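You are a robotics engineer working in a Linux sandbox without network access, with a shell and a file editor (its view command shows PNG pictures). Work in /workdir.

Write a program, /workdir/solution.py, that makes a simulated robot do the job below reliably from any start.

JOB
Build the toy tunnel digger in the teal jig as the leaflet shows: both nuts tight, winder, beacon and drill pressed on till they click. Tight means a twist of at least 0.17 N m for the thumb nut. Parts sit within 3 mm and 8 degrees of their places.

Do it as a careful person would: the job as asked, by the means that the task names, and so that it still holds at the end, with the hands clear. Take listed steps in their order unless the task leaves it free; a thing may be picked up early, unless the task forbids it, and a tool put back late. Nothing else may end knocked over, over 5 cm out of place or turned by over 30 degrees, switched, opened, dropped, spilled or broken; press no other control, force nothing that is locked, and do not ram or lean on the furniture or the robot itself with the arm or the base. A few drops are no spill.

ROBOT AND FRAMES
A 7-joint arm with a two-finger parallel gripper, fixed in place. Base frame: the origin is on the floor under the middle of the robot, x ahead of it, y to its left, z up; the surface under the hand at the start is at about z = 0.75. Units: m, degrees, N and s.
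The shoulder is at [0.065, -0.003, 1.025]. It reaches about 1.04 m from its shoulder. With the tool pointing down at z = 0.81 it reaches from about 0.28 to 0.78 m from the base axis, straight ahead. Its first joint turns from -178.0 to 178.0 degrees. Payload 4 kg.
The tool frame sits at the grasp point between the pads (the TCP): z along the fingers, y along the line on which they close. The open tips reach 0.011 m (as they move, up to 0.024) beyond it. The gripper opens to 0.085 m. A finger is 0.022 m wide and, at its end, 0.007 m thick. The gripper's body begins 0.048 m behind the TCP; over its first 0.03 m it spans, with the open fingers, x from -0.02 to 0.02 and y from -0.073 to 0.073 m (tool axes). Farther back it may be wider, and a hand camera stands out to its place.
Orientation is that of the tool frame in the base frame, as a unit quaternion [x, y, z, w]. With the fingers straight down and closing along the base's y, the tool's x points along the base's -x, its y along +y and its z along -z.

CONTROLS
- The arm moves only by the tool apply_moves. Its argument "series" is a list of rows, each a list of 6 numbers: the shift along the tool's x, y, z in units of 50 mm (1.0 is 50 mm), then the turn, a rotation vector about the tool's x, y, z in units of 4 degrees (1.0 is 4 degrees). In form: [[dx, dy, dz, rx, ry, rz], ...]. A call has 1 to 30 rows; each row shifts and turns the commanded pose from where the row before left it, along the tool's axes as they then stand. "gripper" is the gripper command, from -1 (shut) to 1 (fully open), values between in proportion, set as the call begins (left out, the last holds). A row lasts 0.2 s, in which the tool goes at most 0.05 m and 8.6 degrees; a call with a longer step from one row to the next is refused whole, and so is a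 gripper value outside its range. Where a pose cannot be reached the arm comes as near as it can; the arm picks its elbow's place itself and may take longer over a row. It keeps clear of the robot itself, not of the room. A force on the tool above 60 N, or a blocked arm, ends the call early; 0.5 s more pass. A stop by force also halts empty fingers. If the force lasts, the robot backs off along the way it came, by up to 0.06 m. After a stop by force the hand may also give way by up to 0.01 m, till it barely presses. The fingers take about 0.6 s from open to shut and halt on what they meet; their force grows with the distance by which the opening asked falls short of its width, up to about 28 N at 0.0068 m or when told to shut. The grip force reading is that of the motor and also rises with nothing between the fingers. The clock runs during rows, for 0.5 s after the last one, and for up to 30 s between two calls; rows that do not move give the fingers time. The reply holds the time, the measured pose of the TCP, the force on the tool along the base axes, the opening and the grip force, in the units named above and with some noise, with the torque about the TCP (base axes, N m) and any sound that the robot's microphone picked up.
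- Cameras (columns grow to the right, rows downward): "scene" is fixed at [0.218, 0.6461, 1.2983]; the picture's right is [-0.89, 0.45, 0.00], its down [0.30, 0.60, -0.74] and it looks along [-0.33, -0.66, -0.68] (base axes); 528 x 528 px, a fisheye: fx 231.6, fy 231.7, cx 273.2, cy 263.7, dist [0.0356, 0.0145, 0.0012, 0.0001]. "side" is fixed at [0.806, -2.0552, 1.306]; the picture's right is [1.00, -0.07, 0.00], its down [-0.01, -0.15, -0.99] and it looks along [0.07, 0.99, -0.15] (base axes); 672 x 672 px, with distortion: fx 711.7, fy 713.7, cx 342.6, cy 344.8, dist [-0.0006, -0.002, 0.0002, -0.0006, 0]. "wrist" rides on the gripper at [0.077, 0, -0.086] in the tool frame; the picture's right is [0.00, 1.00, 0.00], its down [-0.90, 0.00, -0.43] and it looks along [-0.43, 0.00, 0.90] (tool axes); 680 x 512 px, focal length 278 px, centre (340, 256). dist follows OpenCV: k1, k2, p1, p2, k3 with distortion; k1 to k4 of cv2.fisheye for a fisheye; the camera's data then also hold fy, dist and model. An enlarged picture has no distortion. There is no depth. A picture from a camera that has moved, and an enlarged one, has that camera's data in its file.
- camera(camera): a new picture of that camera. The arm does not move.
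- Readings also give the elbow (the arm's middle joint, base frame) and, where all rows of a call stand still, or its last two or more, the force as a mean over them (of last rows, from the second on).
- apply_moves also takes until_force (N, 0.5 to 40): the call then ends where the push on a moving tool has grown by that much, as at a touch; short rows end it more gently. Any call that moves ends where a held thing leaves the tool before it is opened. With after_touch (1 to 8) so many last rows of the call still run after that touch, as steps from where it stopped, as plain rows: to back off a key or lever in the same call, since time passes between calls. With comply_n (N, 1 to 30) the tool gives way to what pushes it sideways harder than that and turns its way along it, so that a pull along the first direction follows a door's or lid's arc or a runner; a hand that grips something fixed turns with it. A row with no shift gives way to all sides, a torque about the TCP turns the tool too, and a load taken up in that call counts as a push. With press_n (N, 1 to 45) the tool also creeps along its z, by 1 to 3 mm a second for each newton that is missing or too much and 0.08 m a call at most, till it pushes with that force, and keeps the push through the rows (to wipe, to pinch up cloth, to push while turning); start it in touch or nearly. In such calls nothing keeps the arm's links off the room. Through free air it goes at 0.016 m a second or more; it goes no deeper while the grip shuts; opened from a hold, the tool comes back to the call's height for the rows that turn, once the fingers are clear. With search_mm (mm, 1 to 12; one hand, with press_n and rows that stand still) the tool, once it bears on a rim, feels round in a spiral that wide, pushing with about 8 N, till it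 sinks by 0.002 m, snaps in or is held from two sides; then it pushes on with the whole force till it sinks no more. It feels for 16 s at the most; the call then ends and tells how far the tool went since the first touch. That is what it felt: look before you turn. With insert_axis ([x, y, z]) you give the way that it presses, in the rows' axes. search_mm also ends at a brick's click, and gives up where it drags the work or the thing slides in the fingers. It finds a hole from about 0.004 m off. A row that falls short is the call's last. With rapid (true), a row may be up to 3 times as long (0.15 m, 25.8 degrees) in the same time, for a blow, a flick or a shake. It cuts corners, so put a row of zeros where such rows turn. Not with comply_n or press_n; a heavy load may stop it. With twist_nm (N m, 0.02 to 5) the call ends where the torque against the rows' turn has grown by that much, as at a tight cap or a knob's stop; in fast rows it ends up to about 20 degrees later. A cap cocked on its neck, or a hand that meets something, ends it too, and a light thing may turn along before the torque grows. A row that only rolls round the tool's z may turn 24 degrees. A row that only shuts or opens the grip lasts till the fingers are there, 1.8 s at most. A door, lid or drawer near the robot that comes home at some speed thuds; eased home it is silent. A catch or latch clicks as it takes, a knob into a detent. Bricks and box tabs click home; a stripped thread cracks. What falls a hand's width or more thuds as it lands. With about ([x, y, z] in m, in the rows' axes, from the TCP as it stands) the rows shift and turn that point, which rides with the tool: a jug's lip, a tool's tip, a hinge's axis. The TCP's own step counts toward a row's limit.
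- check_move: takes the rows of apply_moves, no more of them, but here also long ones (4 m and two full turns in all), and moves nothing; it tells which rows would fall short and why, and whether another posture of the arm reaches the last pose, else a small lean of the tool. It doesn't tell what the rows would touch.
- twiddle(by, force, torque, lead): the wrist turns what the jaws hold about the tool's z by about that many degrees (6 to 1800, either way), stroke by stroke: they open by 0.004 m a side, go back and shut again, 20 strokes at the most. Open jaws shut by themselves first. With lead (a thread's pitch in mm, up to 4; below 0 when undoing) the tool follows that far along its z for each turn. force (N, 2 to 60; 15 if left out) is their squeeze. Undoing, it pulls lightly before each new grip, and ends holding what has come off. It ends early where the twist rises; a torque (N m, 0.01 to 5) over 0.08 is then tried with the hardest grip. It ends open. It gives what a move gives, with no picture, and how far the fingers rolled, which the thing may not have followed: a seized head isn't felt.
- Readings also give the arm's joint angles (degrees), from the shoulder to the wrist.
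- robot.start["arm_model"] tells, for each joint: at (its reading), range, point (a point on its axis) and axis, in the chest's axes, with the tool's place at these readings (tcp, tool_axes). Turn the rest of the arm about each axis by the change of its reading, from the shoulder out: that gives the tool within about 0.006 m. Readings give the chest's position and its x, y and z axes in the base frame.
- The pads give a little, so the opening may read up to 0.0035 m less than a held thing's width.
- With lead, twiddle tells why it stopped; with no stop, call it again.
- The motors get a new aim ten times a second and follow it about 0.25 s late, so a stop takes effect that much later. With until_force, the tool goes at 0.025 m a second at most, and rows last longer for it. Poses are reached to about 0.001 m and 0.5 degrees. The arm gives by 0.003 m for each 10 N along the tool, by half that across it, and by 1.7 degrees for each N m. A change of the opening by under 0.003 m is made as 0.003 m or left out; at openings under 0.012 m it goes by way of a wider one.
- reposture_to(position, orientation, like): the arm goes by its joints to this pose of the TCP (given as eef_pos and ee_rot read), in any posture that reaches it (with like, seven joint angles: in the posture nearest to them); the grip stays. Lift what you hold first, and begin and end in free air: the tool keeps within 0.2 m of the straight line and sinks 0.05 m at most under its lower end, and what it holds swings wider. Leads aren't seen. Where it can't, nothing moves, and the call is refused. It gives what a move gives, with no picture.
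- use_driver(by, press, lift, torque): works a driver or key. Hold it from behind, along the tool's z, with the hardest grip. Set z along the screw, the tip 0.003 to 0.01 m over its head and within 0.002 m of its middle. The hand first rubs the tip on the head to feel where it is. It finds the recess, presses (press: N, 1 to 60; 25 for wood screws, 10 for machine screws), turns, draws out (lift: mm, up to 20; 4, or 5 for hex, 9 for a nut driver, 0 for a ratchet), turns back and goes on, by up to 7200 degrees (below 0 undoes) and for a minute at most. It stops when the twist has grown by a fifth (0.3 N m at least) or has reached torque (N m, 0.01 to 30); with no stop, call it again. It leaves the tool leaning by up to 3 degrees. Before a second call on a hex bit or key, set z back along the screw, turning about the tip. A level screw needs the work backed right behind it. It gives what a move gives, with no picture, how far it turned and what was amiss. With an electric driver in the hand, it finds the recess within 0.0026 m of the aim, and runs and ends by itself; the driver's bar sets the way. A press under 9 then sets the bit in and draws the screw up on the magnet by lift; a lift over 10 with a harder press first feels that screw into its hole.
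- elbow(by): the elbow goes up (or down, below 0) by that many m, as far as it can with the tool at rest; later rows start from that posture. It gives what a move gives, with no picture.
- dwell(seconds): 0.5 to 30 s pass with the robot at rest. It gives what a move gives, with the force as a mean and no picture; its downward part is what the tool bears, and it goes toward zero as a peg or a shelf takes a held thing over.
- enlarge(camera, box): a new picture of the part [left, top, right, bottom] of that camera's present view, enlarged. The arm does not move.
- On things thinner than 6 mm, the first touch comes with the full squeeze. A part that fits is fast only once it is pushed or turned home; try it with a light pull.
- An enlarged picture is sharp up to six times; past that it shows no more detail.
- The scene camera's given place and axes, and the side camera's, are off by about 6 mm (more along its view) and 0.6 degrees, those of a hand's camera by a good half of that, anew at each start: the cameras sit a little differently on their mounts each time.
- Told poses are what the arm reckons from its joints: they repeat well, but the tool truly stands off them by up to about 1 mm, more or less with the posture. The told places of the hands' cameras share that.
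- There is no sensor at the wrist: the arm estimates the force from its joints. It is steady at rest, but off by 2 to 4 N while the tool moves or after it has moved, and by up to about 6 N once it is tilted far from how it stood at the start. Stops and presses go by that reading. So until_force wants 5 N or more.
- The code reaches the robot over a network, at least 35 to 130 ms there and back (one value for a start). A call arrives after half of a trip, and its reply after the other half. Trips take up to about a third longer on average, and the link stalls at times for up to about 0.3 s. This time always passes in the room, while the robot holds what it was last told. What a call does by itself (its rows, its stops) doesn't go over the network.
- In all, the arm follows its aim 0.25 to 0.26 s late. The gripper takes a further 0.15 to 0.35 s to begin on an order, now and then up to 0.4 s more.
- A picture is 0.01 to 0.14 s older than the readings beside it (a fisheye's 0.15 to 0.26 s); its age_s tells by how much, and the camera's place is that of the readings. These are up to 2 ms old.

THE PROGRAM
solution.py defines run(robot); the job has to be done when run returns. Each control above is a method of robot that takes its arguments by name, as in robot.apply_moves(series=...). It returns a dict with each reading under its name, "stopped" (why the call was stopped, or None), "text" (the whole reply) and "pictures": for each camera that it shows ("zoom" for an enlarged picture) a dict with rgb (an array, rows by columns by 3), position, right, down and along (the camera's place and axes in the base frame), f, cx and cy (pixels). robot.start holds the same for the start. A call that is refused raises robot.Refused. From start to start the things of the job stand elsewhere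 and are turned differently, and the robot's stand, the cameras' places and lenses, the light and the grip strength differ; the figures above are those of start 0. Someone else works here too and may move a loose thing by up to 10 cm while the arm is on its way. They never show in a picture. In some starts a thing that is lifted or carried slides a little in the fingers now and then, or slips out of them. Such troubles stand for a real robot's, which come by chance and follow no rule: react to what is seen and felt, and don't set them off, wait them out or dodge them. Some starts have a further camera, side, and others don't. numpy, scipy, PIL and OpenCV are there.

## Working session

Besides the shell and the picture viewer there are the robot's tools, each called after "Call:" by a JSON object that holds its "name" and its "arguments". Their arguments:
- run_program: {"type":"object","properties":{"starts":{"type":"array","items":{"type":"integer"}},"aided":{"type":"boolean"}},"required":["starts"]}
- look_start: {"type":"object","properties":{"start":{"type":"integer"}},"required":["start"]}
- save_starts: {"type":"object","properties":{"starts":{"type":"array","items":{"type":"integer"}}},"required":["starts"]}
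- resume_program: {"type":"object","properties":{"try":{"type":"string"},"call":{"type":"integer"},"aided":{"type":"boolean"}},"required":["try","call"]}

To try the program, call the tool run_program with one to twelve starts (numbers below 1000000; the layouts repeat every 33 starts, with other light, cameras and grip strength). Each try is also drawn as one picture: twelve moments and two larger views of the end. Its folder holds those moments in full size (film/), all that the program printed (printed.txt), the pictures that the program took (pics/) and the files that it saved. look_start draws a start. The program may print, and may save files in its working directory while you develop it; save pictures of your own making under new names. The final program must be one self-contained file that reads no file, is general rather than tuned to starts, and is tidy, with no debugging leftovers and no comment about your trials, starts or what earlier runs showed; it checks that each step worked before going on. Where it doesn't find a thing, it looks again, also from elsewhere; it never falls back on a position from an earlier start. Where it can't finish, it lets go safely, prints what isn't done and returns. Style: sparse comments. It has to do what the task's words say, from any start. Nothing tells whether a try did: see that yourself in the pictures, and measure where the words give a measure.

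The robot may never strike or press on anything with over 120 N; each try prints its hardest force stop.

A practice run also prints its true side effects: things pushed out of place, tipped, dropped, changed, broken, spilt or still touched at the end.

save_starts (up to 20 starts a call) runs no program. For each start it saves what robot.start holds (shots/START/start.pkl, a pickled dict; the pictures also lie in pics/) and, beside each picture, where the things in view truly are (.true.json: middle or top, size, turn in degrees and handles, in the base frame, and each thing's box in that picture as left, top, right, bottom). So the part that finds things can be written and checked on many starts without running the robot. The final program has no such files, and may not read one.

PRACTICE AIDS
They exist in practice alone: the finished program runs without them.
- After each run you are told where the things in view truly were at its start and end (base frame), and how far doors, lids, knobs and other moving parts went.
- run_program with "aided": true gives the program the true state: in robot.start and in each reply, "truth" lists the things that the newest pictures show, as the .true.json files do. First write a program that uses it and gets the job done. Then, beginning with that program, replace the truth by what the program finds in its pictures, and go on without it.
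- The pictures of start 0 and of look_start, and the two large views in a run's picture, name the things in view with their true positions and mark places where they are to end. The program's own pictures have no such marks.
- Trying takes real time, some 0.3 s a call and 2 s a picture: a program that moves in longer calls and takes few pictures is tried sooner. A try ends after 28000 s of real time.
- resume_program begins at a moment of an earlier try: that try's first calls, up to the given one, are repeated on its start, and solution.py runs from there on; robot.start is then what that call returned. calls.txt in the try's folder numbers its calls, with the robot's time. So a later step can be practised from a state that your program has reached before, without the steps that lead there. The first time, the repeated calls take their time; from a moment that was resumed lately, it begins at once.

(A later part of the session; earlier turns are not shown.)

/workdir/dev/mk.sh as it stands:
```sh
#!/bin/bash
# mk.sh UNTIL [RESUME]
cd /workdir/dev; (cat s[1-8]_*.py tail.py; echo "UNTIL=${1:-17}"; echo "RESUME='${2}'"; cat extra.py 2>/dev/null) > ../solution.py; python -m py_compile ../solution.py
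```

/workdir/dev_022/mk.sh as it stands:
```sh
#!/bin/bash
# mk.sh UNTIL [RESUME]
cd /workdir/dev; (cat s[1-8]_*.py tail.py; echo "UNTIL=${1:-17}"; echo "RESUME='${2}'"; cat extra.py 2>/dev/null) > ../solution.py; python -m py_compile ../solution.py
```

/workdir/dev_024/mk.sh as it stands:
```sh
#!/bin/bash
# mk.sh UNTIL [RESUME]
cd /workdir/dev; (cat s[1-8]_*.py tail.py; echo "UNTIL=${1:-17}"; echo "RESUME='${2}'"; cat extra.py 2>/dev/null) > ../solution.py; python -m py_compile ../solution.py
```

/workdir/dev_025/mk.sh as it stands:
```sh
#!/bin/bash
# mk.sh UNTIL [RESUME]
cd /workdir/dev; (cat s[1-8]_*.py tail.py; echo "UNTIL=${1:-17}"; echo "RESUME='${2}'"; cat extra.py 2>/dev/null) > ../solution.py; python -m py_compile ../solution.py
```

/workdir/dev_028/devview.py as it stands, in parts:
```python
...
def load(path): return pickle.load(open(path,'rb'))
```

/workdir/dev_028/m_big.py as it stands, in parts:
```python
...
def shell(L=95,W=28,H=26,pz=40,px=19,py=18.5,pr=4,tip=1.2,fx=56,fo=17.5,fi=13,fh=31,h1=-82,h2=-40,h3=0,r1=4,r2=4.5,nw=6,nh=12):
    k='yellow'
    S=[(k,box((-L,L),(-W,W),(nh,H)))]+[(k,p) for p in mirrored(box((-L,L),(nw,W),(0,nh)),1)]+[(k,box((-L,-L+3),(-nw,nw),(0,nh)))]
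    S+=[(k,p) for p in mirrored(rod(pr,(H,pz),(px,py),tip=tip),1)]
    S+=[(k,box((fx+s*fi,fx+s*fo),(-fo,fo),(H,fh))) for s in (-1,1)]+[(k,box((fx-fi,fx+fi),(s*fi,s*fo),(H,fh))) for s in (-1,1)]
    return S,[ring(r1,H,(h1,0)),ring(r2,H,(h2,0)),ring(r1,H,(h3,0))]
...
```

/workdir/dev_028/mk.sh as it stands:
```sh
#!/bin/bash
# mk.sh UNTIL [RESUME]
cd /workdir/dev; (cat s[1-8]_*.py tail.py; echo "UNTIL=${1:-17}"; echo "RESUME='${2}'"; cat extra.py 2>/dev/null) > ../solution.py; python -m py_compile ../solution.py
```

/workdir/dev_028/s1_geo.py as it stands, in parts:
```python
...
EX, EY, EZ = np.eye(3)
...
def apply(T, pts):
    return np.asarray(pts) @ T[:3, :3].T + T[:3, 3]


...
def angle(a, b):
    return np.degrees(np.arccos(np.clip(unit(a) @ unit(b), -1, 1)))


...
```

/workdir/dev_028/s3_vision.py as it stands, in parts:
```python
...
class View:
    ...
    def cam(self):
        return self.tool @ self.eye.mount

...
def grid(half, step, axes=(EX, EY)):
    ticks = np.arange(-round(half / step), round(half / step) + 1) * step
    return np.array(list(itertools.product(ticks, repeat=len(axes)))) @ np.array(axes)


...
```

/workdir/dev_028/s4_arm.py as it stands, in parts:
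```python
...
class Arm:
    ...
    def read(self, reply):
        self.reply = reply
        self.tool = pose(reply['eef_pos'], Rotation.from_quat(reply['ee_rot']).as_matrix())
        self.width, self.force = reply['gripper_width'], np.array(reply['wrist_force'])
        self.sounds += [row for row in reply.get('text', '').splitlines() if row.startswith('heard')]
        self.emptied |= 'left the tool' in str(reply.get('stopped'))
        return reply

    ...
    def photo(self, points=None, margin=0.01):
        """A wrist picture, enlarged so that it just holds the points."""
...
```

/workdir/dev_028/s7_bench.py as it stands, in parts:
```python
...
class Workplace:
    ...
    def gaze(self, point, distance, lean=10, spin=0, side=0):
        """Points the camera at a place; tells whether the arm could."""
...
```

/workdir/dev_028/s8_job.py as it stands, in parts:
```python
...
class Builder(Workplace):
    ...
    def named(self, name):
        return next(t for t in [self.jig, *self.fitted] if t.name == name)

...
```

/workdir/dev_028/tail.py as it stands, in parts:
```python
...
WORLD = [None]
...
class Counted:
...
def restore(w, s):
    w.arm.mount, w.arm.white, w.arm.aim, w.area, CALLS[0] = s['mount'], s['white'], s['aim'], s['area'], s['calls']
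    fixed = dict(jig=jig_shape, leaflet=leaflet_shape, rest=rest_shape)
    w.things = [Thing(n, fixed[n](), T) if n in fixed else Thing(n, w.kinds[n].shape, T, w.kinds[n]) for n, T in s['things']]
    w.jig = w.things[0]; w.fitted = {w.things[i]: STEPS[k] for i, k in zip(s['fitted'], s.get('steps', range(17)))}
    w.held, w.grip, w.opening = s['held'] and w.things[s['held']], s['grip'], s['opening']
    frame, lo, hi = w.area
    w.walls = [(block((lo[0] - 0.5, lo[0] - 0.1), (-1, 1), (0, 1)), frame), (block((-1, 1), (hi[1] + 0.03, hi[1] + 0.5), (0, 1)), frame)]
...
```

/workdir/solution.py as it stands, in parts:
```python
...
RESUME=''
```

```bash
cd /workdir/runs; awk '/=== step 3/,/=== step 11/' 028_start43/log.txt | grep -v -E "^[0-9]+ (plan|inspect)" | cut -c1-230
```

```text
83 === step 3 motor clock 160.80 real 353.37
96 toy chassis 0.604 0.603 357 (0.109 -0.204 0.00) -0.0343
96 hold 0.827 (-0.019 -0.439 -0.038) 0.4 | 0.737 (0.06 -0.434 -0.298) 0.5 | 0.672 (0.607 -0.453 -0.532) -0.1 | w 31.90 
96 support chassis 0.637 353 (0.002 -0.006 0.00) 0.0129 tilt 0.00 posture (0.6 68.00 -74.30 0.00 0.3)
99 insert (-0.04 0.202 0.535) force (-0.7 0.6 4.70) ()
103 toy chassis 0.632 0.634 507 (0.156 -0.152 0.00) 2.24e-06
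103 placed motor 0.861 0.846 201 (0.196 0.387 0.177) 0.273 free 0.881 (0.5 0.424 0.835) (0.053 0.083 0.214)
103 === step 4 red gear clock 195.70 real 390.50
113 toy chassis 0.619 0.619 612 (-0.121 0.099 0.00) -0.0304
113 hold 0.513 (-0.405 -0.362 -0.019) 0.9 | 0.464 (0.051 -0.336 -0.801) 0.8 | 0.318 (0.8 -0.4 -1.50) -0.1 | w 13.70 
113 support chassis 0.619 615 (-0.001 0.00 0.00) -0.000756 tilt 0.256 posture (0.6 72.30 -50.50 0.2 0.3)
116 insert (-0.229 -0.112 0.182) force (-0.1 -0.4 3.80) ()
120 toy chassis 0.621 0.62 372 (-0.446 -0.341 0.00) -0.0641
120 placed red gear 0.483 0.475 438 (-0.517 0.036 0.076) -1.30 free 0.6 (0.4 0.4 2.50) (-0.1 0.2 -1.30)
120 === step 5 blue gear clock 228.10 real 442.24
130 toy chassis 0.609 0.609 547 (0.22 -0.053 0.00) -0.0602
130 hold 0.592 (-0.513 -0.601 -0.014) 1.20 | 0.524 (0.008 -0.582 -0.833) 1.10 | 0.364 (0.7 -0.6 -1.50) 0.3 | w 12.00 
130 support chassis 0.61 547 (0.001 0.001 0.00) -0.00172 tilt 0.363 posture (0.6 69.90 -54.90 0.1 0.3)
133 insert (0.044 0.047 0.38) force (0.00 1.10 3.00) ()
137 toy chassis 0.702 0.702 434 (-0.263 -0.043 0.00) -0.0245
137 placed blue gear 0.565 0.561 367 (0.008 0.096 0.085) -0.303 free 0.603 (0.9 0.1 2.00) (0.045 0.234 -0.361)
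137 === step 6 shaft clock 255.80 real 485.93
147 toy chassis 0.391 0.531 46 (-0.7 -2.90 -0.00) -3.49
147 hold 0.684 (-0.281 -0.447 -0.019) -0.9 | 0.609 (0.089 -0.392 -0.683) -0.6 | 0.413 (1.30 -0.5 -2.20) -0.1 | w 13.70 
149 toy chassis 0.66 0.684 187 (-0.03 0.597 0.00) 0.631
149 hold 0.675 (-0.242 0.249 -0.017) 0.2 | 0.601 (0.053 0.176 -0.538) 0.5 | 0.406 (0.6 0.1 -1.20) 0.7 | w 13.70 
149 support chassis 0.655 188 (0.017 -0.002 0.00) 0.0899 tilt 0.826 posture (0.6 68.90 -59.90 0.9 0.3)
153 insert (0.898 -0.137 0.427) force (-1.80 -1.00 4.20) ()
157 toy chassis 0.476 0.477 291 (-0.453 0.029 0.00) -0.433
157 placed shaft 0.271 0.274 288 (0.289 -0.158 -0.001) -0.187 free 0.291 (2.20 -0.1 2.20) (0.1 -1.40 0.00)
157 === step 7 shell clock 287.40 real 538.73
169 toy chassis 0.00 0.00 0 (0.00 -0.00 -0.00) 4.41e-15
169 hold 0.761 (-0.002 -0.241 -0.035) 0.4 | 0.669 (0.4 -0.2 -1.10) -0.3 | 0.591 (0.4 -0.3 -1.10) -0.2 | w 56.00 
171 toy chassis 0.299 0.3 452 (0.809 -0.091 -0.00) 0.184
171 hold 0.757 (-0.068 -0.186 -0.06) -0.2 | 0.673 (0.187 -0.185 -0.564) -0.6 | 0.596 (0.155 -0.195 -0.568) -0.6 | w 56.00 
171 support chassis 0.314 442 (0.059 0.006 -0.00) -0.0131 tilt 23.59 posture (0.6 57.50 -97.80 28.10 0.2)
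175 insert (0.4 1.10 4.30) force (-0.8 -1.10 1.70) ()
176   pushed (0.5 1.20 2.80) force (-1.40 -1.30 7.50) ()
177   pushed (0.5 1.20 2.80) force (-1.40 -1.20 7.30) ()
181 toy chassis 0.644 0.0161 28 (0.568 0.278 0.00) -0.00375
181 placed shell 0.394 0.417 646 (0.313 0.5 0.026) -0.496 free 0.796 (0.8 1.10 4.20) (-0.1 -1.70 -0.2)
181 === step 8 nut clock 327.70 real 608.10
193 toy shell 0.249 0.346 256 (3.90 1.60 0.00) 0.184
193 hold 0.734 (-0.813 0.643 0.158) -0.9 | 0.66 (-0.208 0.705 -0.92) -0.5 | 0.587 (-0.454 0.817 -0.544) -0.5 | w 24.90 
193 peg 0.624 80 (-3.80 -1.50 0.00)
196 toy shell 0.271 0.405 388 (1.60 0.5 0.00) 1.87
196 hold 0.766 (0.102 -0.006 -0.033) -0.00 | 0.685 (0.017 0.001 -0.198) 0.5 | 0.624 (0.6 0.00 -1.10) 0.5 | w 24.90 
196 peg 0.237 80 (-2.30 -0.3 0.00)
200 insert (0.00 -0.2 13.20) force (-1.80 -0.3 1.80) ()
201   pushed (-0.1 -0.1 13.20) force (-1.40 -0.3 1.50) ()
202   pushed (-0.2 -0.1 12.80) force (-0.8 -0.3 1.40) ()
203   grope stopped in row 2: it sank and bears again, or is held from two sides; 
203   groped (-3.50 -2.10 6.00) force (-1.10 0.3 1.80) ()
207 toy shell 0.14 0.348 355 (-1.70 -3.40 0.00) -1.93
207 placed nut 0.825 0.823 153 (-2.20 1.00 0.00) -1.61e-09 free 0.845 (-2.80 1.00 0.8) (0.066 0.085 0.00)
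242 stroke 5 180 161.10 h 3.25 at (-0.4 -0.3 -3.20) w 23.90 F (1.10 0.00 1.90) (0.15 0.1 -0.07) () stopped in row 13: the torque grew by the amount asked; the commanded pose is now the measured one
248 stroke 6 180 22.95 h 3.19 at (0.3 -0.2 -3.50) w 23.60 F (-0.5 0.7 -1.00) (-0.06 -0.1 0.07) () stopped in row 3: the torque grew by the amount asked; the commanded pose is now the measured one
254 stroke 7 180 31.74 h 3.10 at (-0.00 -0.00 -3.20) w 23.90 F (-0.2 1.10 0.3) (-0.02 -0.17 0.02) () stopped in row 3: the torque grew by the amount asked; the commanded pose is now the measured one
260 stroke 8 180 13.12 h 3.06 at (0.00 -0.3 -2.80) w 23.90 F (-0.4 1.40 -0.4) (0.07 -0.13 -0.08) () stopped in row 3: the torque grew by the amount asked; the commanded pose is now the measured one
266 stroke 9 180 20.98 h 3.01 at (-0.4 -0.3 -3.30) w 23.90 F (0.2 -0.1 1.70) (0.22 -0.04 -0.06) () stopped in row 3: the torque grew by the amount asked; the commanded pose is now the measured one
272 stroke 10 180 28.14 h 2.93 at (0.2 -0.3 -3.00) w 23.90 F (-1.20 -0.4 1.60) (0.25 -0.26 0.03) () stopped in row 3: the torque grew by the amount asked; the commanded pose is now the measured one
278 stroke 11 180 33.36 h 2.84 at (-0.3 0.1 -3.10) w 23.90 F (-0.9 -0.3 0.8) (0.05 -0.31 0.04) () stopped in row 3: the torque grew by the amount asked; the commanded pose is now the measured one
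281 toy shell 0.492 0.511 369 (-0.223 -0.224 0.00) -0.825
281 placed nut 0.661 0.66 120 (0.6 1.10 0.00) 3.85e-10 free 0.823 (-0.8 2.00 3.30) (-0.288 -0.119 -0.00)
281 === step 9 nut clock 492.60 real 912.28
291 toy shell 0.409 0.642 278 (-3.10 0.4 0.00) -1.02
291 hold 0.847 (-1.10 0.6 -0.00) -0.6 | 0.509 (-0.1 0.7 -1.50) -0.6 | 0.677 (-0.5 0.7 -1.00) -0.3 | w 24.30 
291 peg 0.715 80 (0.094 0.694 0.00)
294 insert (-0.3 0.8 12.60) force (-1.70 -0.8 1.90) ()
295   pushed (-0.2 -0.3 5.40) force (-1.10 0.3 0.8) ()
299 toy shell 0.76 0.76 230 (-0.355 0.578 0.00) -0.159
299 placed nut 0.751 0.751 150 (0.049 -0.344 0.015) 1.71e-10 free 0.751 (-0.03 0.004 0.619) (0.238 0.455 0.00)
364 stroke 10 180 111.79 h 0.889 at (0.3 -0.3 -1.70) w 23.90 F (-3.10 0.00 0.5) (-0.03 -0.04 -0.23) () stopped in row 10: the torque grew by the amount asked; the commanded pose is now the measured one
370 stroke 11 180 28.87 h 0.809 at (0.217 -0.96 -0.712) w 23.60 F (-2.70 1.00 3.60) (-0.33 0.04 -0.25) () stopped in row 4: the torque grew by the amount asked; the commanded pose is now the measured one
376 stroke 12 180 5.79 h 0.793 at (1.50 0.3 -0.4) w 24.90 F (-1.70 -0.9 2.40) (0.12 0.14 -0.14) () stopped in row 2: the torque grew by the amount asked; the commanded pose is now the measured one
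382 stroke 13 180 3.49 h 0.783 at (0.642 -0.117 -0.91) w 24.90 F (-3.40 -1.10 -0.5) (0.12 -0.17 -0.09) () stopped in row 2: the torque grew by the amount asked; the commanded pose is now the measured one
385 toy shell 0.722 0.72 205 (-0.155 0.27 0.00) 0.787
385 placed nut 0.727 0.724 120 (0.715 -0.591 0.023) 9.25e-10 free 0.77 (0.3 -0.5 1.20) (0.425 -0.746 0.00)
385 === step 10 winder clock 678.40 real 1212.83
397 toy shell 0.601 0.53 144 (-1.50 0.1 0.00) 0.44
397 hold 0.644 (-0.685 0.092 -0.003) 0.2 | 0.57 (-0.039 0.125 -0.644) -0.3 | 0.451 (-0.747 -0.304 -0.184) 0.5 | w 4.70 
397 peg 0.557 50 (1.80 1.10 0.00)
400 insert (0.1 -0.1 1.20) force (-0.6 1.40 3.30) ()
401 press 10 (0.1 0.3 1.20) ()
402 press 16 (0.1 0.8 1.30) ()
403 press 22 (0.1 0.8 1.20) ()
404 press 28 (0.253 0.767 0.719) ()
407 toy shell 0.582 0.508 144 (0.081 0.155 0.00) 0.0599
407 hold 0.642 (-0.452 -0.151 -0.002) 0.5 | 0.571 (-0.017 -0.141 -0.824) 0.5 | 0.51 (-0.172 -0.174 -0.664) 0.7 | w 4.70 
407 peg 0.429 50 (2.30 0.8 0.00)
410 insert (-0.95 0.352 0.734) force (-0.8 -0.2 4.00) ()
411 press 10 (-0.759 0.707 0.83) ()
412 press 16 (-0.663 0.755 0.725) ()
413 press 22 (-0.422 0.94 0.621) ()
414 press 28 (-0.177 0.775 0.525) ()
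417 toy shell 0.585 0.517 143 (0.275 -0.362 0.00) -0.0149
417 hold 0.652 (0.082 0.388 -0.004) 0.3 | 0.505 (0.008 0.125 -0.122) 0.3 | 0.487 (-0.312 0.422 -0.274) 1.10 | w 5.10 
417 peg 0.417 50 (2.10 0.9 0.00)
420 insert (-0.078 -0.348 0.534) force (0.3 -2.00 5.10) ()
421 press 10 (-0.089 0.115 0.737) ()
422 press 16 (0.028 0.473 0.527) ()
423 press 22 (-0.02 0.552 0.423) ()
424 press 28 (-0.2 1.50 -0.5) ()
427 toy shell 0.569 0.509 144 (-0.473 0.143 0.00) 0.0287
427 hold 0.633 (-0.4 -0.084 0.006) -1.00 | 0.408 (-0.1 -0.1 -2.20) 0.3 | 0.412 (-0.5 -0.1 -1.80) 0.6 | w 5.10 
427 peg 0.426 50 (2.20 0.8 0.00)
430 insert (-0.735 -0.078 -0.571) force (-0.5 0.8 4.00) ()
431 press 10 (-0.774 0.055 -0.472) ()
432 press 16 (-0.724 0.39 -0.472) ()
433 press 22 (-0.717 0.493 -0.476) ()
434 press 28 (-0.71 0.596 -0.98) ()
435 TROUBLE the winder does not go in
437 hold 0.727 (-0.282 0.436 -0.002) 0.7 | 0.441 (0.00 0.4 -1.70) 1.70 | 0.5 (1.10 1.00 -2.50) 0.6 | w 5.10 
452 toy shell 0.574 0.504 146 (0.316 0.084 0.00) -0.0348
452 hold 0.642 (-0.699 -0.025 -0.002) -0.6 | 0.549 (-0.002 -0.006 -0.217) -1.50 | 0.457 (-1.60 -0.5 0.6) 0.4 | w 4.70 
452 peg 0.589 50 (2.20 0.7 0.00)
455 insert (0.1 0.6 1.80) force (-1.30 0.1 3.50) ()
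456 press 10 (0.00 1.10 1.80) ()
457 press 16 (0.1 1.20 1.80) ()
458 press 22 (0.4 1.20 1.70) ()
459 press 28 (0.2 1.90 0.00) ()
462 toy shell 0.593 0.516 142 (0.187 0.009 0.00) -0.0364
462 hold 0.615 (-0.361 0.199 -0.005) -0.9 | 0.395 (0.00 0.2 -1.70) -0.2 | 0.526 (-1.30 0.2 -1.10) 1.30 | w 4.70 
462 peg 0.339 50 (1.60 0.9 -0.00)
465 insert (-0.41 0.278 -0.056) force (-1.10 -1.10 4.80) ()
466 press 10 (-0.236 0.201 0.044) ()
467 press 16 (-0.394 0.186 -0.056) ()
468 press 22 (-0.322 0.263 -0.056) ()
469 press 28 (-0.2 0.6 -1.30) ()
472 toy shell 0.59 0.509 139 (0.154 -0.036 0.00) -0.0559
472 hold 0.621 (-0.075 -0.001 -0.003) -0.7 | 0.404 (0.00 0.1 -2.40) 0.8 | 0.543 (-1.20 0.00 0.1) -1.40 | w 4.70 
472 peg 0.671 50 (2.40 1.30 0.00)
475 insert (-0.8 0.2 8.10) force (-1.70 -0.2 0.2) ()
476   pushed (-0.645 0.233 -0.753) force (-2.90 -1.40 4.70) ()
477 press 10 (-0.696 0.385 -0.847) ()
478 press 16 (-0.739 0.794 -0.848) ()
479 press 22 (-0.629 0.727 -0.847) ()
480 press 28 (-1.10 0.7 -1.50) (heard: snap)
484 toy shell 0.491 0.518 103 (0.001 -0.191 0.00) 0.461
484 placed winder 0.51 0.512 192 (-1.20 0.6 0.00) -0.527 free 0.551 (-0.1 0.4 2.70) (-0.513 0.466 -0.621)
484 === step 11 seat clock 871.40 real 1609.01
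```

```bash
cd /workdir/dev; cat s2_models.py; python - <<'E'
import cv2, numpy as np
a=[cv2.imread(f'/workdir/runs/028_start{s}/v{n:04d}.jpg') for s,n in ((47,211),(43,181),(47,201),(43,171))]
cv2.imwrite('/tmp/m.jpg', np.vstack([np.hstack(a[:2]),np.hstack(a[2:])]))
E
```

```text
# ---------------------------------------------------------------- the hand, the jig and the parts

def finger_reach(width):
    return (np.sqrt(57.15 ** 2 - (width / MM / 2 - 5.5) ** 2) - 32.9) * MM


@functools.cache
def hand_at(mm, camera):
    y, z = mm / 2, finger_reach(mm * MM) / MM
    finger = [box((-11, 11), (y, y + 7), (z - 38, z)),
              prism([(y + 7, z - 3), (y + 11, z - 8), (y + 15, z - 36), (y + 7, z - 36)], (-8, 8), 0),
              prism([(y + 5, z - 36), (y + 16, z - 36), (y + 33, z - 50), (y + 33, z - 62), (y / 3 + 46, -102), (20, -102)],
                    (-14, 14), 0),
              prism([(y + 4, z - 42), (y + 10, z - 38), (y + 19, z - 44), (20, -86), (6, -86)], (-19.5, 19.5), 0)]
    body = [box((-20, 20), (-37, 37), (-80, -52)), rod(44, (-350, -76), n=12), box((-58, 0), (-18, 18), (-120, -76))]
    if camera:
        body += [box((30, 102), (-16, 16), (-130, -94)), box((30, 76), (-47, 47), (-168, -130))]
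    return Shape(paint('black', *mirrored(finger, 1), *body), pitch=3, skin=30)


def hand_shape(width, camera=True):
    return hand_at(int(round(width / MM)), camera)


def block(x, y, z):
    return Shape(paint('wood', box(x, y, z) / MM), pitch=60, skin=400)


@functools.cache
def bulk(shape):
    return block(*zip(shape.lo, shape.hi)) if len(shape.solids) > 1 else shape


def stud_shape():
    return Shape(paint('steel', rod(3, (-2, 13.6), tip=1.3, n=16)), [ring(1.74, 13.6, n=16)], pitch=0.5, skin=1)


def spindle_shape():
    """Only the flat end of the motor's spindle: its sides mirror the shell."""
    return Shape(paint('steel', rod(1.38, (11.9, 12), n=16)), pitch=0.3, skin=0.5)


def jig_shape():
    ends = prism([(10, 96), (36.9, 96), (40.2, 98.5), (40.2, 100), (10, 100)], (-19.9, 19.9), 1)
    sides = prism([(28.9, 10), (28.9, 33.7), (30.9, 37.2), (35.9, 37.2), (35.9, 10)], (-24.8, 24.8), 0)
    return Shape(paint('teal', box((-94.8, 94.8), (-23.9, 23.9), (10, 28.1)), *mirrored([ends], 0), *mirrored([sides], 1))
                 + paint('steel', box((-114.4, 114.4), (-54.2, 54.2), (0, 10))))


def leaflet_shape():
    return Shape(paint('white', prism([(0, 0), (150, 260), (240, 0)], (-210, 210), 0)), pitch=5, skin=20)


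def chassis_shape():
    walls = [prism([(10.4, a), (29.5 - 1.3 * p, a), (29.5, a + p), (29.5, b - q), (29.5 - 1.3 * q, b), (10.4, b)], (25.1, 28), 1)
             for a, b, p, q in ((-95, -69.8, 0, 1.9), (-62.2, 62.2, 1.9, 1.9), (69.8, 95, 1.9, 0))]
    walls += [box((-95, 95), (25.1, 28), (3, 10.4)), box((-52, -28), (16.8, 19.2), (3, 10.5))]
    body = [box((-95, 95), (-28, 28), (0, 3)), *mirrored([box((92.1, 95), (-25.1, 25.1), (3, 29.5))], 0)]
    body += [box(x, (-12, 12), (3, 10.5)) for x in ((-61.2, -58.8), (-21.2, -18.8))]
    for x in ((56.1, 59.1), (82.1, 85.1)):
        body.append(box(x, (-12, 12), (3, 33.6)))
        walls.append(prism([(4.5, 33.6), (4.5, 38.6), (6.5, 41.6), (12, 41.6), (12, 33.6)], x, 0))
    studs = ((-82, 69), (0, 69), (33, 35.8))
    return Shape(paint('black', *body, *mirrored(walls, 1), *[rod(5.5, (3, 19.6), (x, 0), n=16) for x, _ in studs])
                 + paint('steel', *[rod(3, (19.6, top), (x, 0), tip=1.3, n=16) for x, top in studs]))


def axle_shape():
    wheel = lathe([(25.8, 31.1), (26.9, 32.6), (26.9, 42), (25.8, 43.5)], axis=1, n=32)
    return Shape(paint('black', *mirrored([wheel], 1)) + paint('steel', rod(3, (-31.1, 31.1), axis=1, n=16)))


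def motor_shape():
    return Shape(paint('white', box((-18, 18), (-16, 16), (0, 44.7), 1.5)) + paint('steel', rod(2.5, (44.7, 65), tip=1, n=16)),
                 [ring(10.6, 16 * side, (24.3, 0), 1, side) for side in (-1, 1)])


def gear_shape(colour, teeth, r, hub):
    half = [(r - 2.8, -2.4), (r, -0.6), (r, 0.6), (r - 2.8, 2.4)]
    pair = prism(half + [(-a, b) for a, b in half], (0, 6), 2)
    return Shape(paint(colour, *[pair @ rot(EZ, 360 * k / teeth) for k in range(teeth // 2)], rod(hub, (6, 22))), [ring(3.5, 22)])


def shaft_shape():
    return Shape(paint('green', rod(11, (-44, -34), axis=0), rod(7, (-26, -5), axis=0), rod(10, (25, 28.5), axis=0),
                       rod(7, (28.5, 44), axis=0, tip=1.2)) + paint('steel', rod(4, (-34, 25), axis=0, n=16)))


def rest_shape():
    posts = [box(x, y, z) for x in ((-32.4, -28.8), (3, 6.6)) for y, z in (((0, 12), (7.5, 18)), ((4.3, 12), (18, 26.5)))]
    return Shape(paint('wood', box((-45, 14), (-20, 20), (0, 7.5)), *mirrored(posts, 1)))


def shell_shape():
    side = [box((-95, 95), (6.4, 28), (0, 12)), box((42.8, 69.2), (13.2, 17.6), (25.4, 31.2)),
            rod(4, (25.4, 40), (19, 18.5), tip=1.2)]
    return Shape(paint('yellow', box((-95, 95), (-28, 28), (12, 25.4)), box((-95, -92), (-6.4, 6.4), (0, 12)), *mirrored(side, 1),
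                       *[box(x, (-17.6, 17.6), (25.4, 31.2)) for x in ((38.4, 42.8), (69.2, 73.6))]),
                 [ring(r, 25.4, (x, 0)) for x, r in ((-82, 3.8), (-40, 4.55), (0, 3.8))])


def winder_shape():
    half = [(15.7, 5), (22.8, 14.9), (30.2, 14.9), (32.5, 12.2)]
    wing = prism(half + [(a, -b) for a, b in half], (-2.4, 2.4), 1)
    return Shape(paint('steel', rod(9, (0, 3.5)), rod(7, (3.5, 15.7)), wing))


def seat_shape():
    return Shape(paint('red', box((-12, 12), (-12, 12), (0, 14.2), 0.9), box((-12, -6), (-12, 12), (0, 30.2), 0.9)))


def cab_shape():
    side = [box((19.3, 22), (-22, 19.3), (0, 15.8)), box((16.3, 22), (16.3, 22), (15.8, 37.1))]
    return Shape(paint('orange', box((-22, 22), (-22, 22), (37.1, 41.7), 0.5), rod(3, (41.7, 48), tip=1, n=16),
                       *[p @ rot(EZ, 90 * k) for p in side for k in range(4)]))


def pipe_shape():
    return Shape(paint('grey', rod(8.5, (0, 3)), rod(7, (3, 46))), [ring(4.55, 46)])


def nut_shape():
    return Shape(paint('yellow', rod(12.4, (0, 14))), [ring(3.25, 14), ring(4.2, 0, side=-1)])


def beacon_shape():
    return Shape(paint('blue', lathe([(9, 0), (9, 14), (7, 18), (3, 20)])))


def drill_shape():
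    return Shape(paint('brown', lathe([(40.5, 0), (2.5, 97.7)], axis=0, n=6) @ rot(EX, 30)))
```

View /tmp/m.jpg

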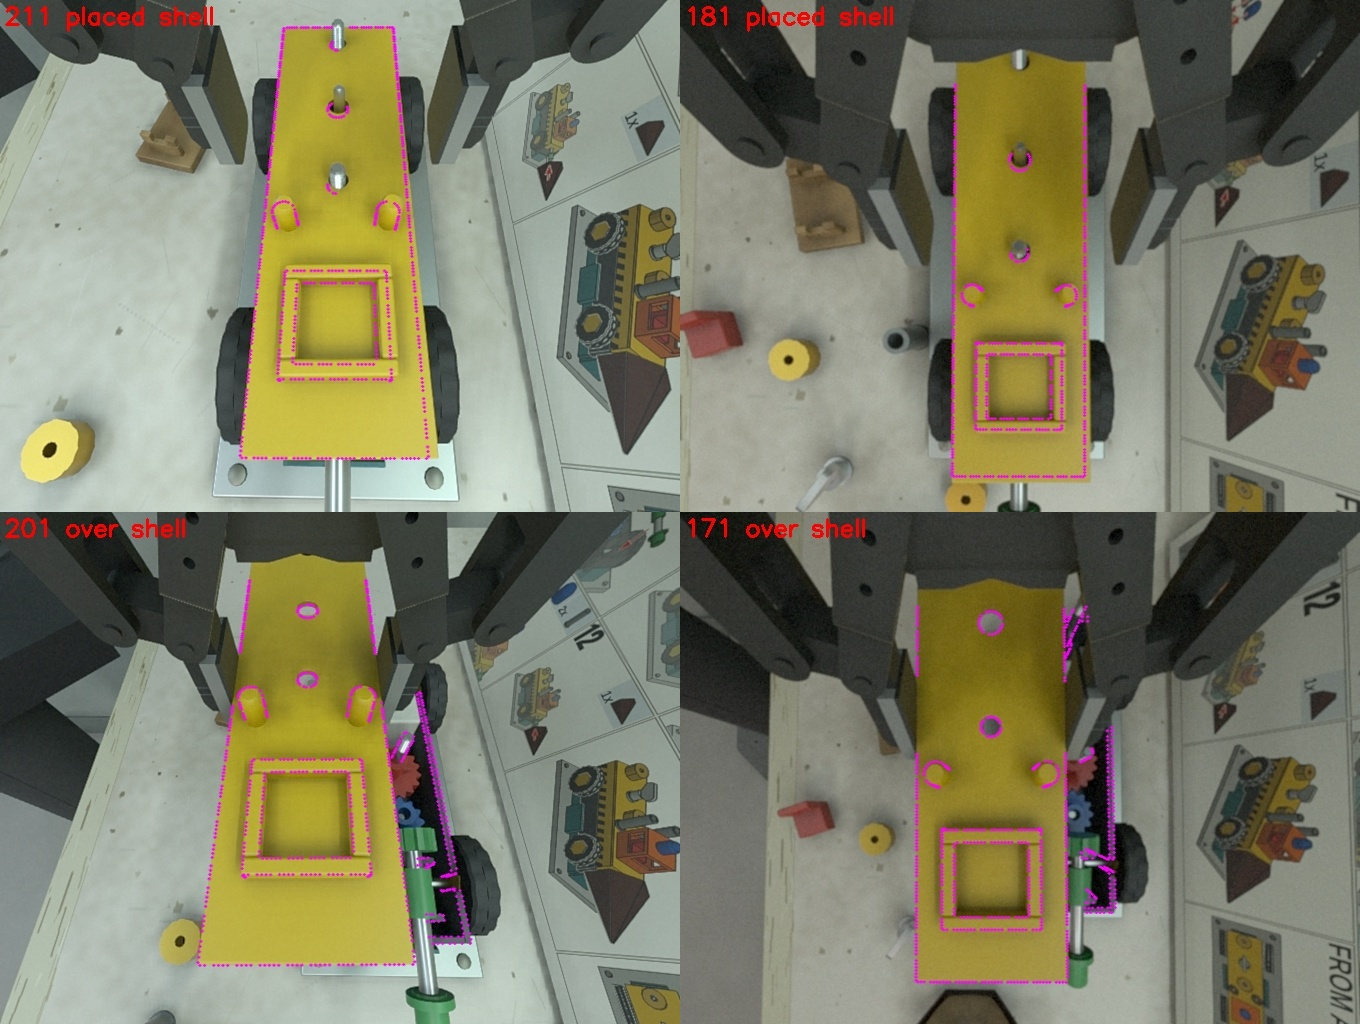

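```bash
cd /workdir/runs; for d in 02[2-58]_start*; do awk -v d=$d '/=== step 7/{f=1} /=== step 8/{f=0} f && /insert|pushed|groped/{s=s" | "$2" "$3" "$4" "$5} f && /placed shell/{p=$0; sub(/.*placed shell/,"",p)} f && /support chassis/{t=$0; sub(/.*tilt/,"tilt",t); sub(/posture.*/,"",t)} END{if(s)print d, t, s, "=>", p}' $d/log.txt; done | sed 's/_start/_/' | cut -c1-220
```

```text
022_14 tilt 0.115   | insert (0.662 0.92 -0.182) =>  0.808 0.806 734 (0.485 0.58 0.195) -0.0362 free 0.811 (0.556 0.571 0.466) (-0.028 -0.077 -0.037)
022_16 tilt 35.84   | insert (0.3 0.4 2.90) | groped (-2.80 -1.90 0.5) =>  0.616 0.565 729 (-0.94 -0.828 0.527) -0.0445 free 0.758 (-1.30 -0.9 0.8) (-0.087 0.051 -0.053)
022_2 tilt 0.162   | insert (-0.323 0.651 0.182) =>  0.799 0.774 736 (-0.118 0.2 0.345) 0.173 free 0.805 (-0.033 0.14 0.782) (-0.164 0.004 0.167)
022_4 tilt 0.584   | insert (-0.1 0.5 2.50) | groped (2.80 -2.00 5.80) | insert (0.126 0.326 -0.151) =>  0.733 0.7 743 (-0.435 0.349 0.224) -0.202 free 0.749 (-0.584 0.368 0.581) (0.082 0.07 -0.198)
022_9 tilt 0.256   | insert (0.098 0.024 0.473) =>  0.804 0.777 728 (0.049 0.093 0.335) 0.035 free 0.802 (0.103 0.05 0.684) (-0.113 0.057 0.03)
023_11 tilt 51.94   | insert (0.5 -0.1 5.10) | groped (-1.70 1.80 10.70) | insert (0.2 -0.3 5.10) | groped (-3.90 0.2 -11.20) =>  0.692 0.406 667 (0.376 -0.041 0.678) 0.225 free 0.702 (0.802 -0.058 0.98) (-0.007 0.039 0.
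023_15 tilt 0.362   | insert (-0.697 0.92 0.278) =>  0.811 0.809 720 (-1.00 0.676 0.104) 0.29 free 0.815 (-0.878 0.667 0.416) (-0.018 -0.207 0.287)
023_17 tilt 0.162   | insert (0.247 0.69 0.611) =>  0.73 0.695 742 (-0.017 0.054 0.244) 0.134 free 0.744 (-0.185 0.105 0.576) (0.137 0.017 0.141)
023_19 tilt 0.115   | insert (-0.397 0.616 0.015) =>  0.811 0.802 736 (-0.22 0.257 0.238) 0.162 free 0.813 (-0.221 0.26 0.405) (-0.003 0.148 0.158)
023_21 tilt 0.826   | insert (0.147 0.367 -0.172) =>  0.818 0.794 737 (0.094 0.422 0.306) 0.0606 free 0.819 (0.155 0.47 0.639) (0.093 0.037 0.061)
023_23 tilt 11.77   | insert (-0.661 0.706 0.375) =>  0.704 0.698 738 (-0.069 0.729 0.136) 0.332 free 0.756 (-0.525 0.748 0.837) (0.007 0.226 0.324)
023_29 tilt 23.24   | insert (-0.1 0.7 2.90) | groped (-3.40 -2.40 1.40) =>  0.303 0.774 612 (-2.10 -2.00 0.00) -1.10 free 0.844 (-2.20 -1.90 0.8) (0.2 -0.1 -1.10)
023_6 tilt 1.15   | insert (-0.2 -0.14 0.638) =>  0.794 0.776 735 (0.275 0.337 0.329) 0.00337 free 0.815 (0.366 0.229 0.727) (-0.284 0.014 -0.003)
023_9 tilt 0.115   | insert (-0.616 0.531 0.278) =>  0.795 0.778 726 (-0.089 0.137 0.32) 0.0927 free 0.807 (-0.045 0.125 0.666) (-0.046 0.071 0.088)
024_17 tilt 11.98   | insert (-0.1 0.1 2.60) =>  0.447 0.462 697 (-0.182 0.22 0.111) -0.104 free 0.799 (-0.5 -0.2 3.50) (-0.22 -0.039 0.224)
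024_18 tilt 0.472   | insert (-0.615 0.006 0.335) =>  0.795 0.791 723 (-0.721 -0.157 0.12) 0.231 free 0.802 (-0.603 -0.178 0.463) (-0.075 -0.227 0.235)
024_21 tilt 0.459   | insert (0.6 0.7 2.30) =>  0.668 0.613 733 (0.142 0.252 0.207) -0.406 free 0.829 (0.9 0.4 1.80) (0.165 -0.833 -0.328)
024_24 tilt 0.725   | insert (0.394 0.089 0.445) =>  0.677 0.669 741 (0.294 -0.013 0.207) 0.332 free 0.755 (-0.461 -0.076 1.00) (-0.095 0.084 0.337)
024_25 tilt 0.229   | insert (0.197 0.164 0.232) =>  0.698 0.68 740 (0.288 -0.227 0.175) -0.14 free 0.748 (-0.243 -0.214 0.733) (0.022 0.039 -0.145)
024_27 tilt 0.229   | insert (0.047 0.049 0.408) =>  0.804 0.778 724 (0.468 0.344 0.279) -0.357 free 0.801 (0.545 0.378 0.647) (0.079 -0.04 -0.355)
024_29 tilt 24.17   | insert (-0.3 0.3 2.10) =>  0.845 0.819 676 (0.018 0.325 0.277) 0.0286 free 0.848 (-0.077 0.323 0.737) (0.008 -0.136 0.023)
024_30 tilt 23.90   | insert (-0.533 -0.356 -0.275) =>  0.82 0.817 634 (-0.865 -0.28 0.129) -0.206 free 0.821 (-1.00 -0.365 0.665) (-0.209 0.088 -0.21)
024_5 tilt 0.413   | insert (-0.131 0.713 0.285) =>  0.827 0.82 728 (-0.134 0.571 0.198) -0.0881 free 0.83 (-0.116 0.598 0.33) (0.073 0.106 -0.086)
025_12 tilt 23.84   | insert (-0.177 0.96 0.623) =>  0.79 0.75 658 (0.222 0.61 0.326) -0.0552 free 0.827 (0.127 0.55 0.94) (-0.115 -0.183 -0.056)
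025_18 tilt 0.826   | insert (-0.153 0.537 -0.358) =>  0.801 0.793 736 (0.401 0.402 0.227) 0.0771 free 0.803 (0.522 0.349 0.637) (-0.189 -0.145 0.08)
025_27 tilt 0.115   | insert (0.132 0.553 0.24) =>  0.807 0.795 725 (0.393 0.851 0.239) 0.179 free 0.803 (0.488 0.90 0.623) (0.128 -0.139 0.184)
025_28 tilt 11.98   | insert (-0.12 0.031 -0.38) =>  0.796 0.796 726 (0.09 -0.366 0.116) 0.00896 free 0.779 (0.11 -0.412 0.305) (-0.116 -0.087 0.006)
025_32 tilt 0.697   | insert (0.115 0.021 0.598) =>  0.738 0.704 742 (-0.061 0.097 0.266) -0.22 free 0.752 (-0.256 0.051 0.614) (-0.137 0.015 -0.227)
025_36 tilt 0.115   | insert (0.003 -0.102 0.158) =>  0.751 0.735 741 (-0.049 -0.244 0.091) -0.299 free 0.755 (-0.105 -0.257 0.309) (-0.049 0.189 -0.306)
025_38 tilt 0.115   | insert (0.191 0.768 0.231) =>  0.804 0.776 722 (0.356 0.90 0.351) 0.11 free 0.817 (0.425 0.841 0.738) (-0.165 0.012 0.105)
025_42 tilt 0.413   | insert (0.072 0.116 0.619) =>  0.775 0.754 737 (0.221 -0.115 0.317) -0.262 free 0.793 (0.408 -0.188 0.93) (-0.199 -0.22 -0.279)
025_44 tilt 23.80   | insert (-0.042 0.163 0.01) =>  0.863 0.856 505 (-0.297 0.762 0.186) 0.175 free 0.863 (-0.138 0.771 0.877) (0.101 -0.089 0.152)
025_49 tilt 31.05   | insert (-0.46 0.858 0.556) =>  0.758 0.746 741 (-0.564 0.624 0.182) 0.282 free 0.765 (-0.606 0.588 0.481) (-0.051 0.077 0.286)
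025_56 tilt 11.27   | insert (-0.9 0.8 3.00) =>  0.416 0.481 742 (2.20 1.60 0.00) 0.0181 free 0.793 (-0.5 0.8 3.60) (-0.349 0.339 0.24)
028_27 tilt 0.362   | insert (-0.699 0.223 0.232) =>  0.803 0.799 726 (-0.537 0.432 0.133) 0.534 free 0.8 (-0.484 0.423 0.34) (-0.031 -0.063 0.534)
028_33 tilt 23.49   | insert (-0.52 0.636 -0.017) =>  0.837 0.834 569 (-0.057 0.531 0.198) -0.121 free 0.83 (-0.055 0.53 0.627) (0.023 -0.046 -0.123)
028_34 tilt 24.05   | insert (-0.1 0.4 15.10) | pushed (-0.1 0.6 15.00) | pushed (-0.00 0.6 15.10) | groped (0.8 -0.3 2.30) =>  0.272 0.244 828 (-0.092 -0.261 -0.056) -0.853 free 0.463 (-0.5 0.00 1.90) (1.60 0.2 -1.00)
028_35 tilt 0.573   | insert (-0.568 0.252 -0.08) =>  0.805 0.773 735 (0.95 0.571 0.449) 0.129 free 0.837 (1.10 0.6 1.00) (-0.046 0.048 0.125)
028_37 tilt 0.162   | insert (-0.3 1.10 3.50) | pushed (0.089 -0.182 0.409) =>  0.687 0.665 731 (1.20 -0.9 0.2) -0.3 free 0.766 (0.49 -0.858 0.871) (-0.001 -0.037 -0.301)
028_39 tilt 1.31   | insert (-0.186 0.765 -0.093) =>  0.823 0.822 712 (-0.752 0.729 0.092) 0.164 free 0.831 (-0.689 0.708 0.291) (-0.068 -0.142 0.165)
028_40 tilt 23.17   | insert (-0.067 0.238 0.027) =>  0.791 0.79 639 (-0.765 0.92 0.113) 0.252 free 0.804 (-0.91 0.91 0.659) (-0.013 0.185 0.256)
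028_41 tilt 23.30   | insert (-0.237 0.764 -0.309) =>  0.804 0.803 602 (0.234 0.627 0.207) 0.154 free 0.819 (0.228 0.533 0.593) (-0.237 0.018 0.145)
028_43 tilt 23.59   | insert (0.4 1.10 4.30) | pushed (0.5 1.20 2.80) | pushed (0.5 1.20 2.80) =>  0.394 0.417 646 (0.313 0.5 0.026) -0.496 free 0.796 (0.8 1.10 4.20) (-0.1 -1.70 -0.2)
028_45 tilt 23.90   | insert (0.247 0.793 0.509) =>  0.806 0.804 589 (0.201 0.749 0.263) -0.00281 free 0.824 (0.228 0.768 0.784) (0.058 0.061 0.001)
028_46 tilt 0.92   | insert (0.304 0.874 -0.403) =>  0.812 0.797 732 (0.438 0.777 0.222) -0.0635 free 0.816 (0.532 0.755 0.549) (-0.071 -0.075 -0.063)
028_47 tilt 0.687   | insert (0.4 0.5 6.40) | pushed (1.10 0.3 5.20) | pushed (-0.8 0.7 4.80) =>  0.413 0.438 721 (-0.476 -0.488 0.2) 0.0055 free 0.81 (0.4 0.3 3.90) (0.1 -2.10 0.5)
```

```bash
cd /workdir/dev; python - <<'E'
import pickle, numpy as np
st=pickle.load(open('/workdir/runs/028_start47/state8.pkl','rb')); print(st['calls'], st['tool'].round(3))
import json,glob
for f in sorted(glob.glob('/workdir/runs/028_start47/pics/000*.json')): print(f, open(f).read()[:500])
E
ls ../runs/028_start47/pics | head -5; sed -n 209,213p ../runs/028_start47/calls.txt | cut -c1-200
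cat > extra.py <<'E'
def save(name, pic): cv2.imwrite(name + '.png', pic['rgb'][..., ::-1])
def run(robot):
    w = WORLD[0] = Builder(Counted(robot))
    restore(w, pickle.load(open(RESUME, 'rb')))
    w.arm.robot.start = dict(w.arm.robot.start, pictures=dict(wrist=dict(rgb=np.zeros((512, 680, 3)), **pickle.load(open(os.path.dirname(RESUME) + '/cam.pkl', 'rb')))))
    arm = w.arm; shell = w.named('shell'); S = shell.pose
    for k, (u, lean, side, spin) in enumerate(((0.06, 55, 0, 180), (0.0, 55, 0, 180), (0.08, 20, 50, -90), (0.08, 10, 55, 90))):
        p = apply(S, (u, -0.02, 0))
        if w.gaze(p, 0.2, lean, spin, side) or w.gaze(p, 0.22, lean, 0, side):
            v = arm.photo(p + grid(0.05, 0.05, (EX, EY, 0.4 * EZ))); cv2.imwrite(f'x{k}.png', v.rgb.astype('u1')[..., ::-1]); print(k, 'ok', angle(arm.tool[:3, 2], -EZ))
E
./mk.sh 17 /workdir/runs/028_start47/state8.pkl
```

```text
211 [[ 0.717 -0.697 -0.018  0.542]
 [-0.697 -0.717  0.009  0.273]
 [-0.019  0.006 -1.     0.88 ]
 [ 0.     0.     0.     1.   ]]
/workdir/runs/028_start47/pics/000_scene.json {"position": [0.4027, 0.645, 1.3013], "right": [-0.8802, -0.4747, 0.0], "down": [-0.1206, 0.2236, -0.9672], "along": [0.4591, -0.8513, -0.2541], "f": 231.6, "cx": 273.2, "cy": 263.7, "fy": 231.7, "dist": [0.0356, 0.0145, 0.0012, 0.0001], "model": "fisheye", "age_s": 0.2}
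/workdir/runs/028_start47/pics/000_side.json {"position": [0.8587, -1.5582, 1.2591], "right": [0.9849, -0.173, 0.0], "down": [-0.0355, -0.2019, -0.9788], "along": [0.1693, 0.964, -0.205], "f": 398.4, "cx": 342.6, "cy": 344.8, "fy": 399.5, "dist": [-0.0006, -0.002, 0.0002, -0.0006, 0], "model": "radial", "age_s": 0.09}
/workdir/runs/028_start47/pics/000_wrist.json {"position": [0.3637, 0.0884, 1.1876], "right": [0.0017, 1.0, 0.0012], "down": [0.9017, -0.0021, 0.4325], "along": [0.4325, 0.0003, -0.9017], "f": 277.7, "cx": 340.0, "cy": 256.0, "age_s": 0.094}
000_scene.json
000_scene.png
000_side.json
000_side.png
000_wrist.json
209 376.0 s apply_moves
210 377.6 s apply_moves
211 377.6 s enlarge
212 381.6 s apply_moves
213 382.8 s apply_moves
```

Call:
{"name": "resume_program", "arguments": {"try": "028_start47", "call": 211}}

```text
start 47: the program ran to its end; ended at 385 s after 4 calls; force stops 0; side effects: none; picture: runs/029_start47/film.png
truly, at the start (base frame, m): black chassis middle [0.435, 0.588, 0.784], turned -109.0 degrees; wheel axle middle [0.29, 0.458, 0.777], turned -54.0 degrees; wheel axle middle [0.427, 0.386, 0.777], turned -44.0 degrees; white motor middle [0.24, 0.386, 0.782], turned 149.0 degrees; red gear middle [0.348, 0.191, 0.761], turned 39.0 degrees; blue gear middle [0.471, 0.173, 0.761], turned -19.0 degrees; green shaft middle [0.405, 0.247, 0.772], turned 31.0 degrees; yellow shell middle [0.898, 0.115, 0.77], turned 126.0 degrees; exhaust pipe middle [0.564, -0.012, 0.773], turned 8.0 degrees; exhaust pipe middle [0.545, 0.075, 0.773], turned 77.0 degrees; red seat middle [0.711, -0.046, 0.765], turned 155.0 degrees; orange cab middle [0.705, -0.129, 0.774], turned -130.0 degrees; thumb nut middle [0.518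, 0.112, 0.757], turned -146.0 degrees; thumb nut middle [0.707, 0.198, 0.757], turned 107.0 degrees; blue beacon middle [0.763, -0.021, 0.76], turned -176.0 degrees; silver winder middle [0.752, 0.121, 0.766], turned -85.0 degrees
truly, at the end (base frame, m): black chassis middle [0.541, 0.273, 0.812], turned -44.0 degrees; wheel axle middle [0.588, 0.227, 0.792], turned 136.0 degrees; wheel axle middle [0.493, 0.318, 0.792], turned 136.0 degrees; white motor middle [0.512, 0.302, 0.814], turned -44.0 degrees; red gear middle [0.54, 0.273, 0.809], turned -26.0 degrees; blue gear middle [0.565, 0.251, 0.809], turned -60.0 degrees; green shaft middle [0.604, 0.212, 0.823], turned 39.0 degrees; yellow shell middle [0.541, 0.274, 0.831], turned -44.0 degrees; exhaust pipe middle [0.564, -0.012, 0.773], turned 8.0 degrees; exhaust pipe middle [0.545, 0.075, 0.773], turned 77.0 degrees; red seat middle [0.711, -0.046, 0.765], turned 155.0 degrees; orange cab middle [0.705, -0.129, 0.774], turned -130.0 degrees; thumb nut middle [0.518, 0.112, 0.757], turned -146.0 degrees; thumb nut middle [0.707, 0.198, 0.757], turned 107.0 degrees; blue beacon middle [0.763, -0.021, 0.76], turned -176.0 degrees; silver winder middle [0.752, 0.121, 0.766], turned -85.0 degrees
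2 ok 52.854233637111385
3 ok 55.685050038045325
```

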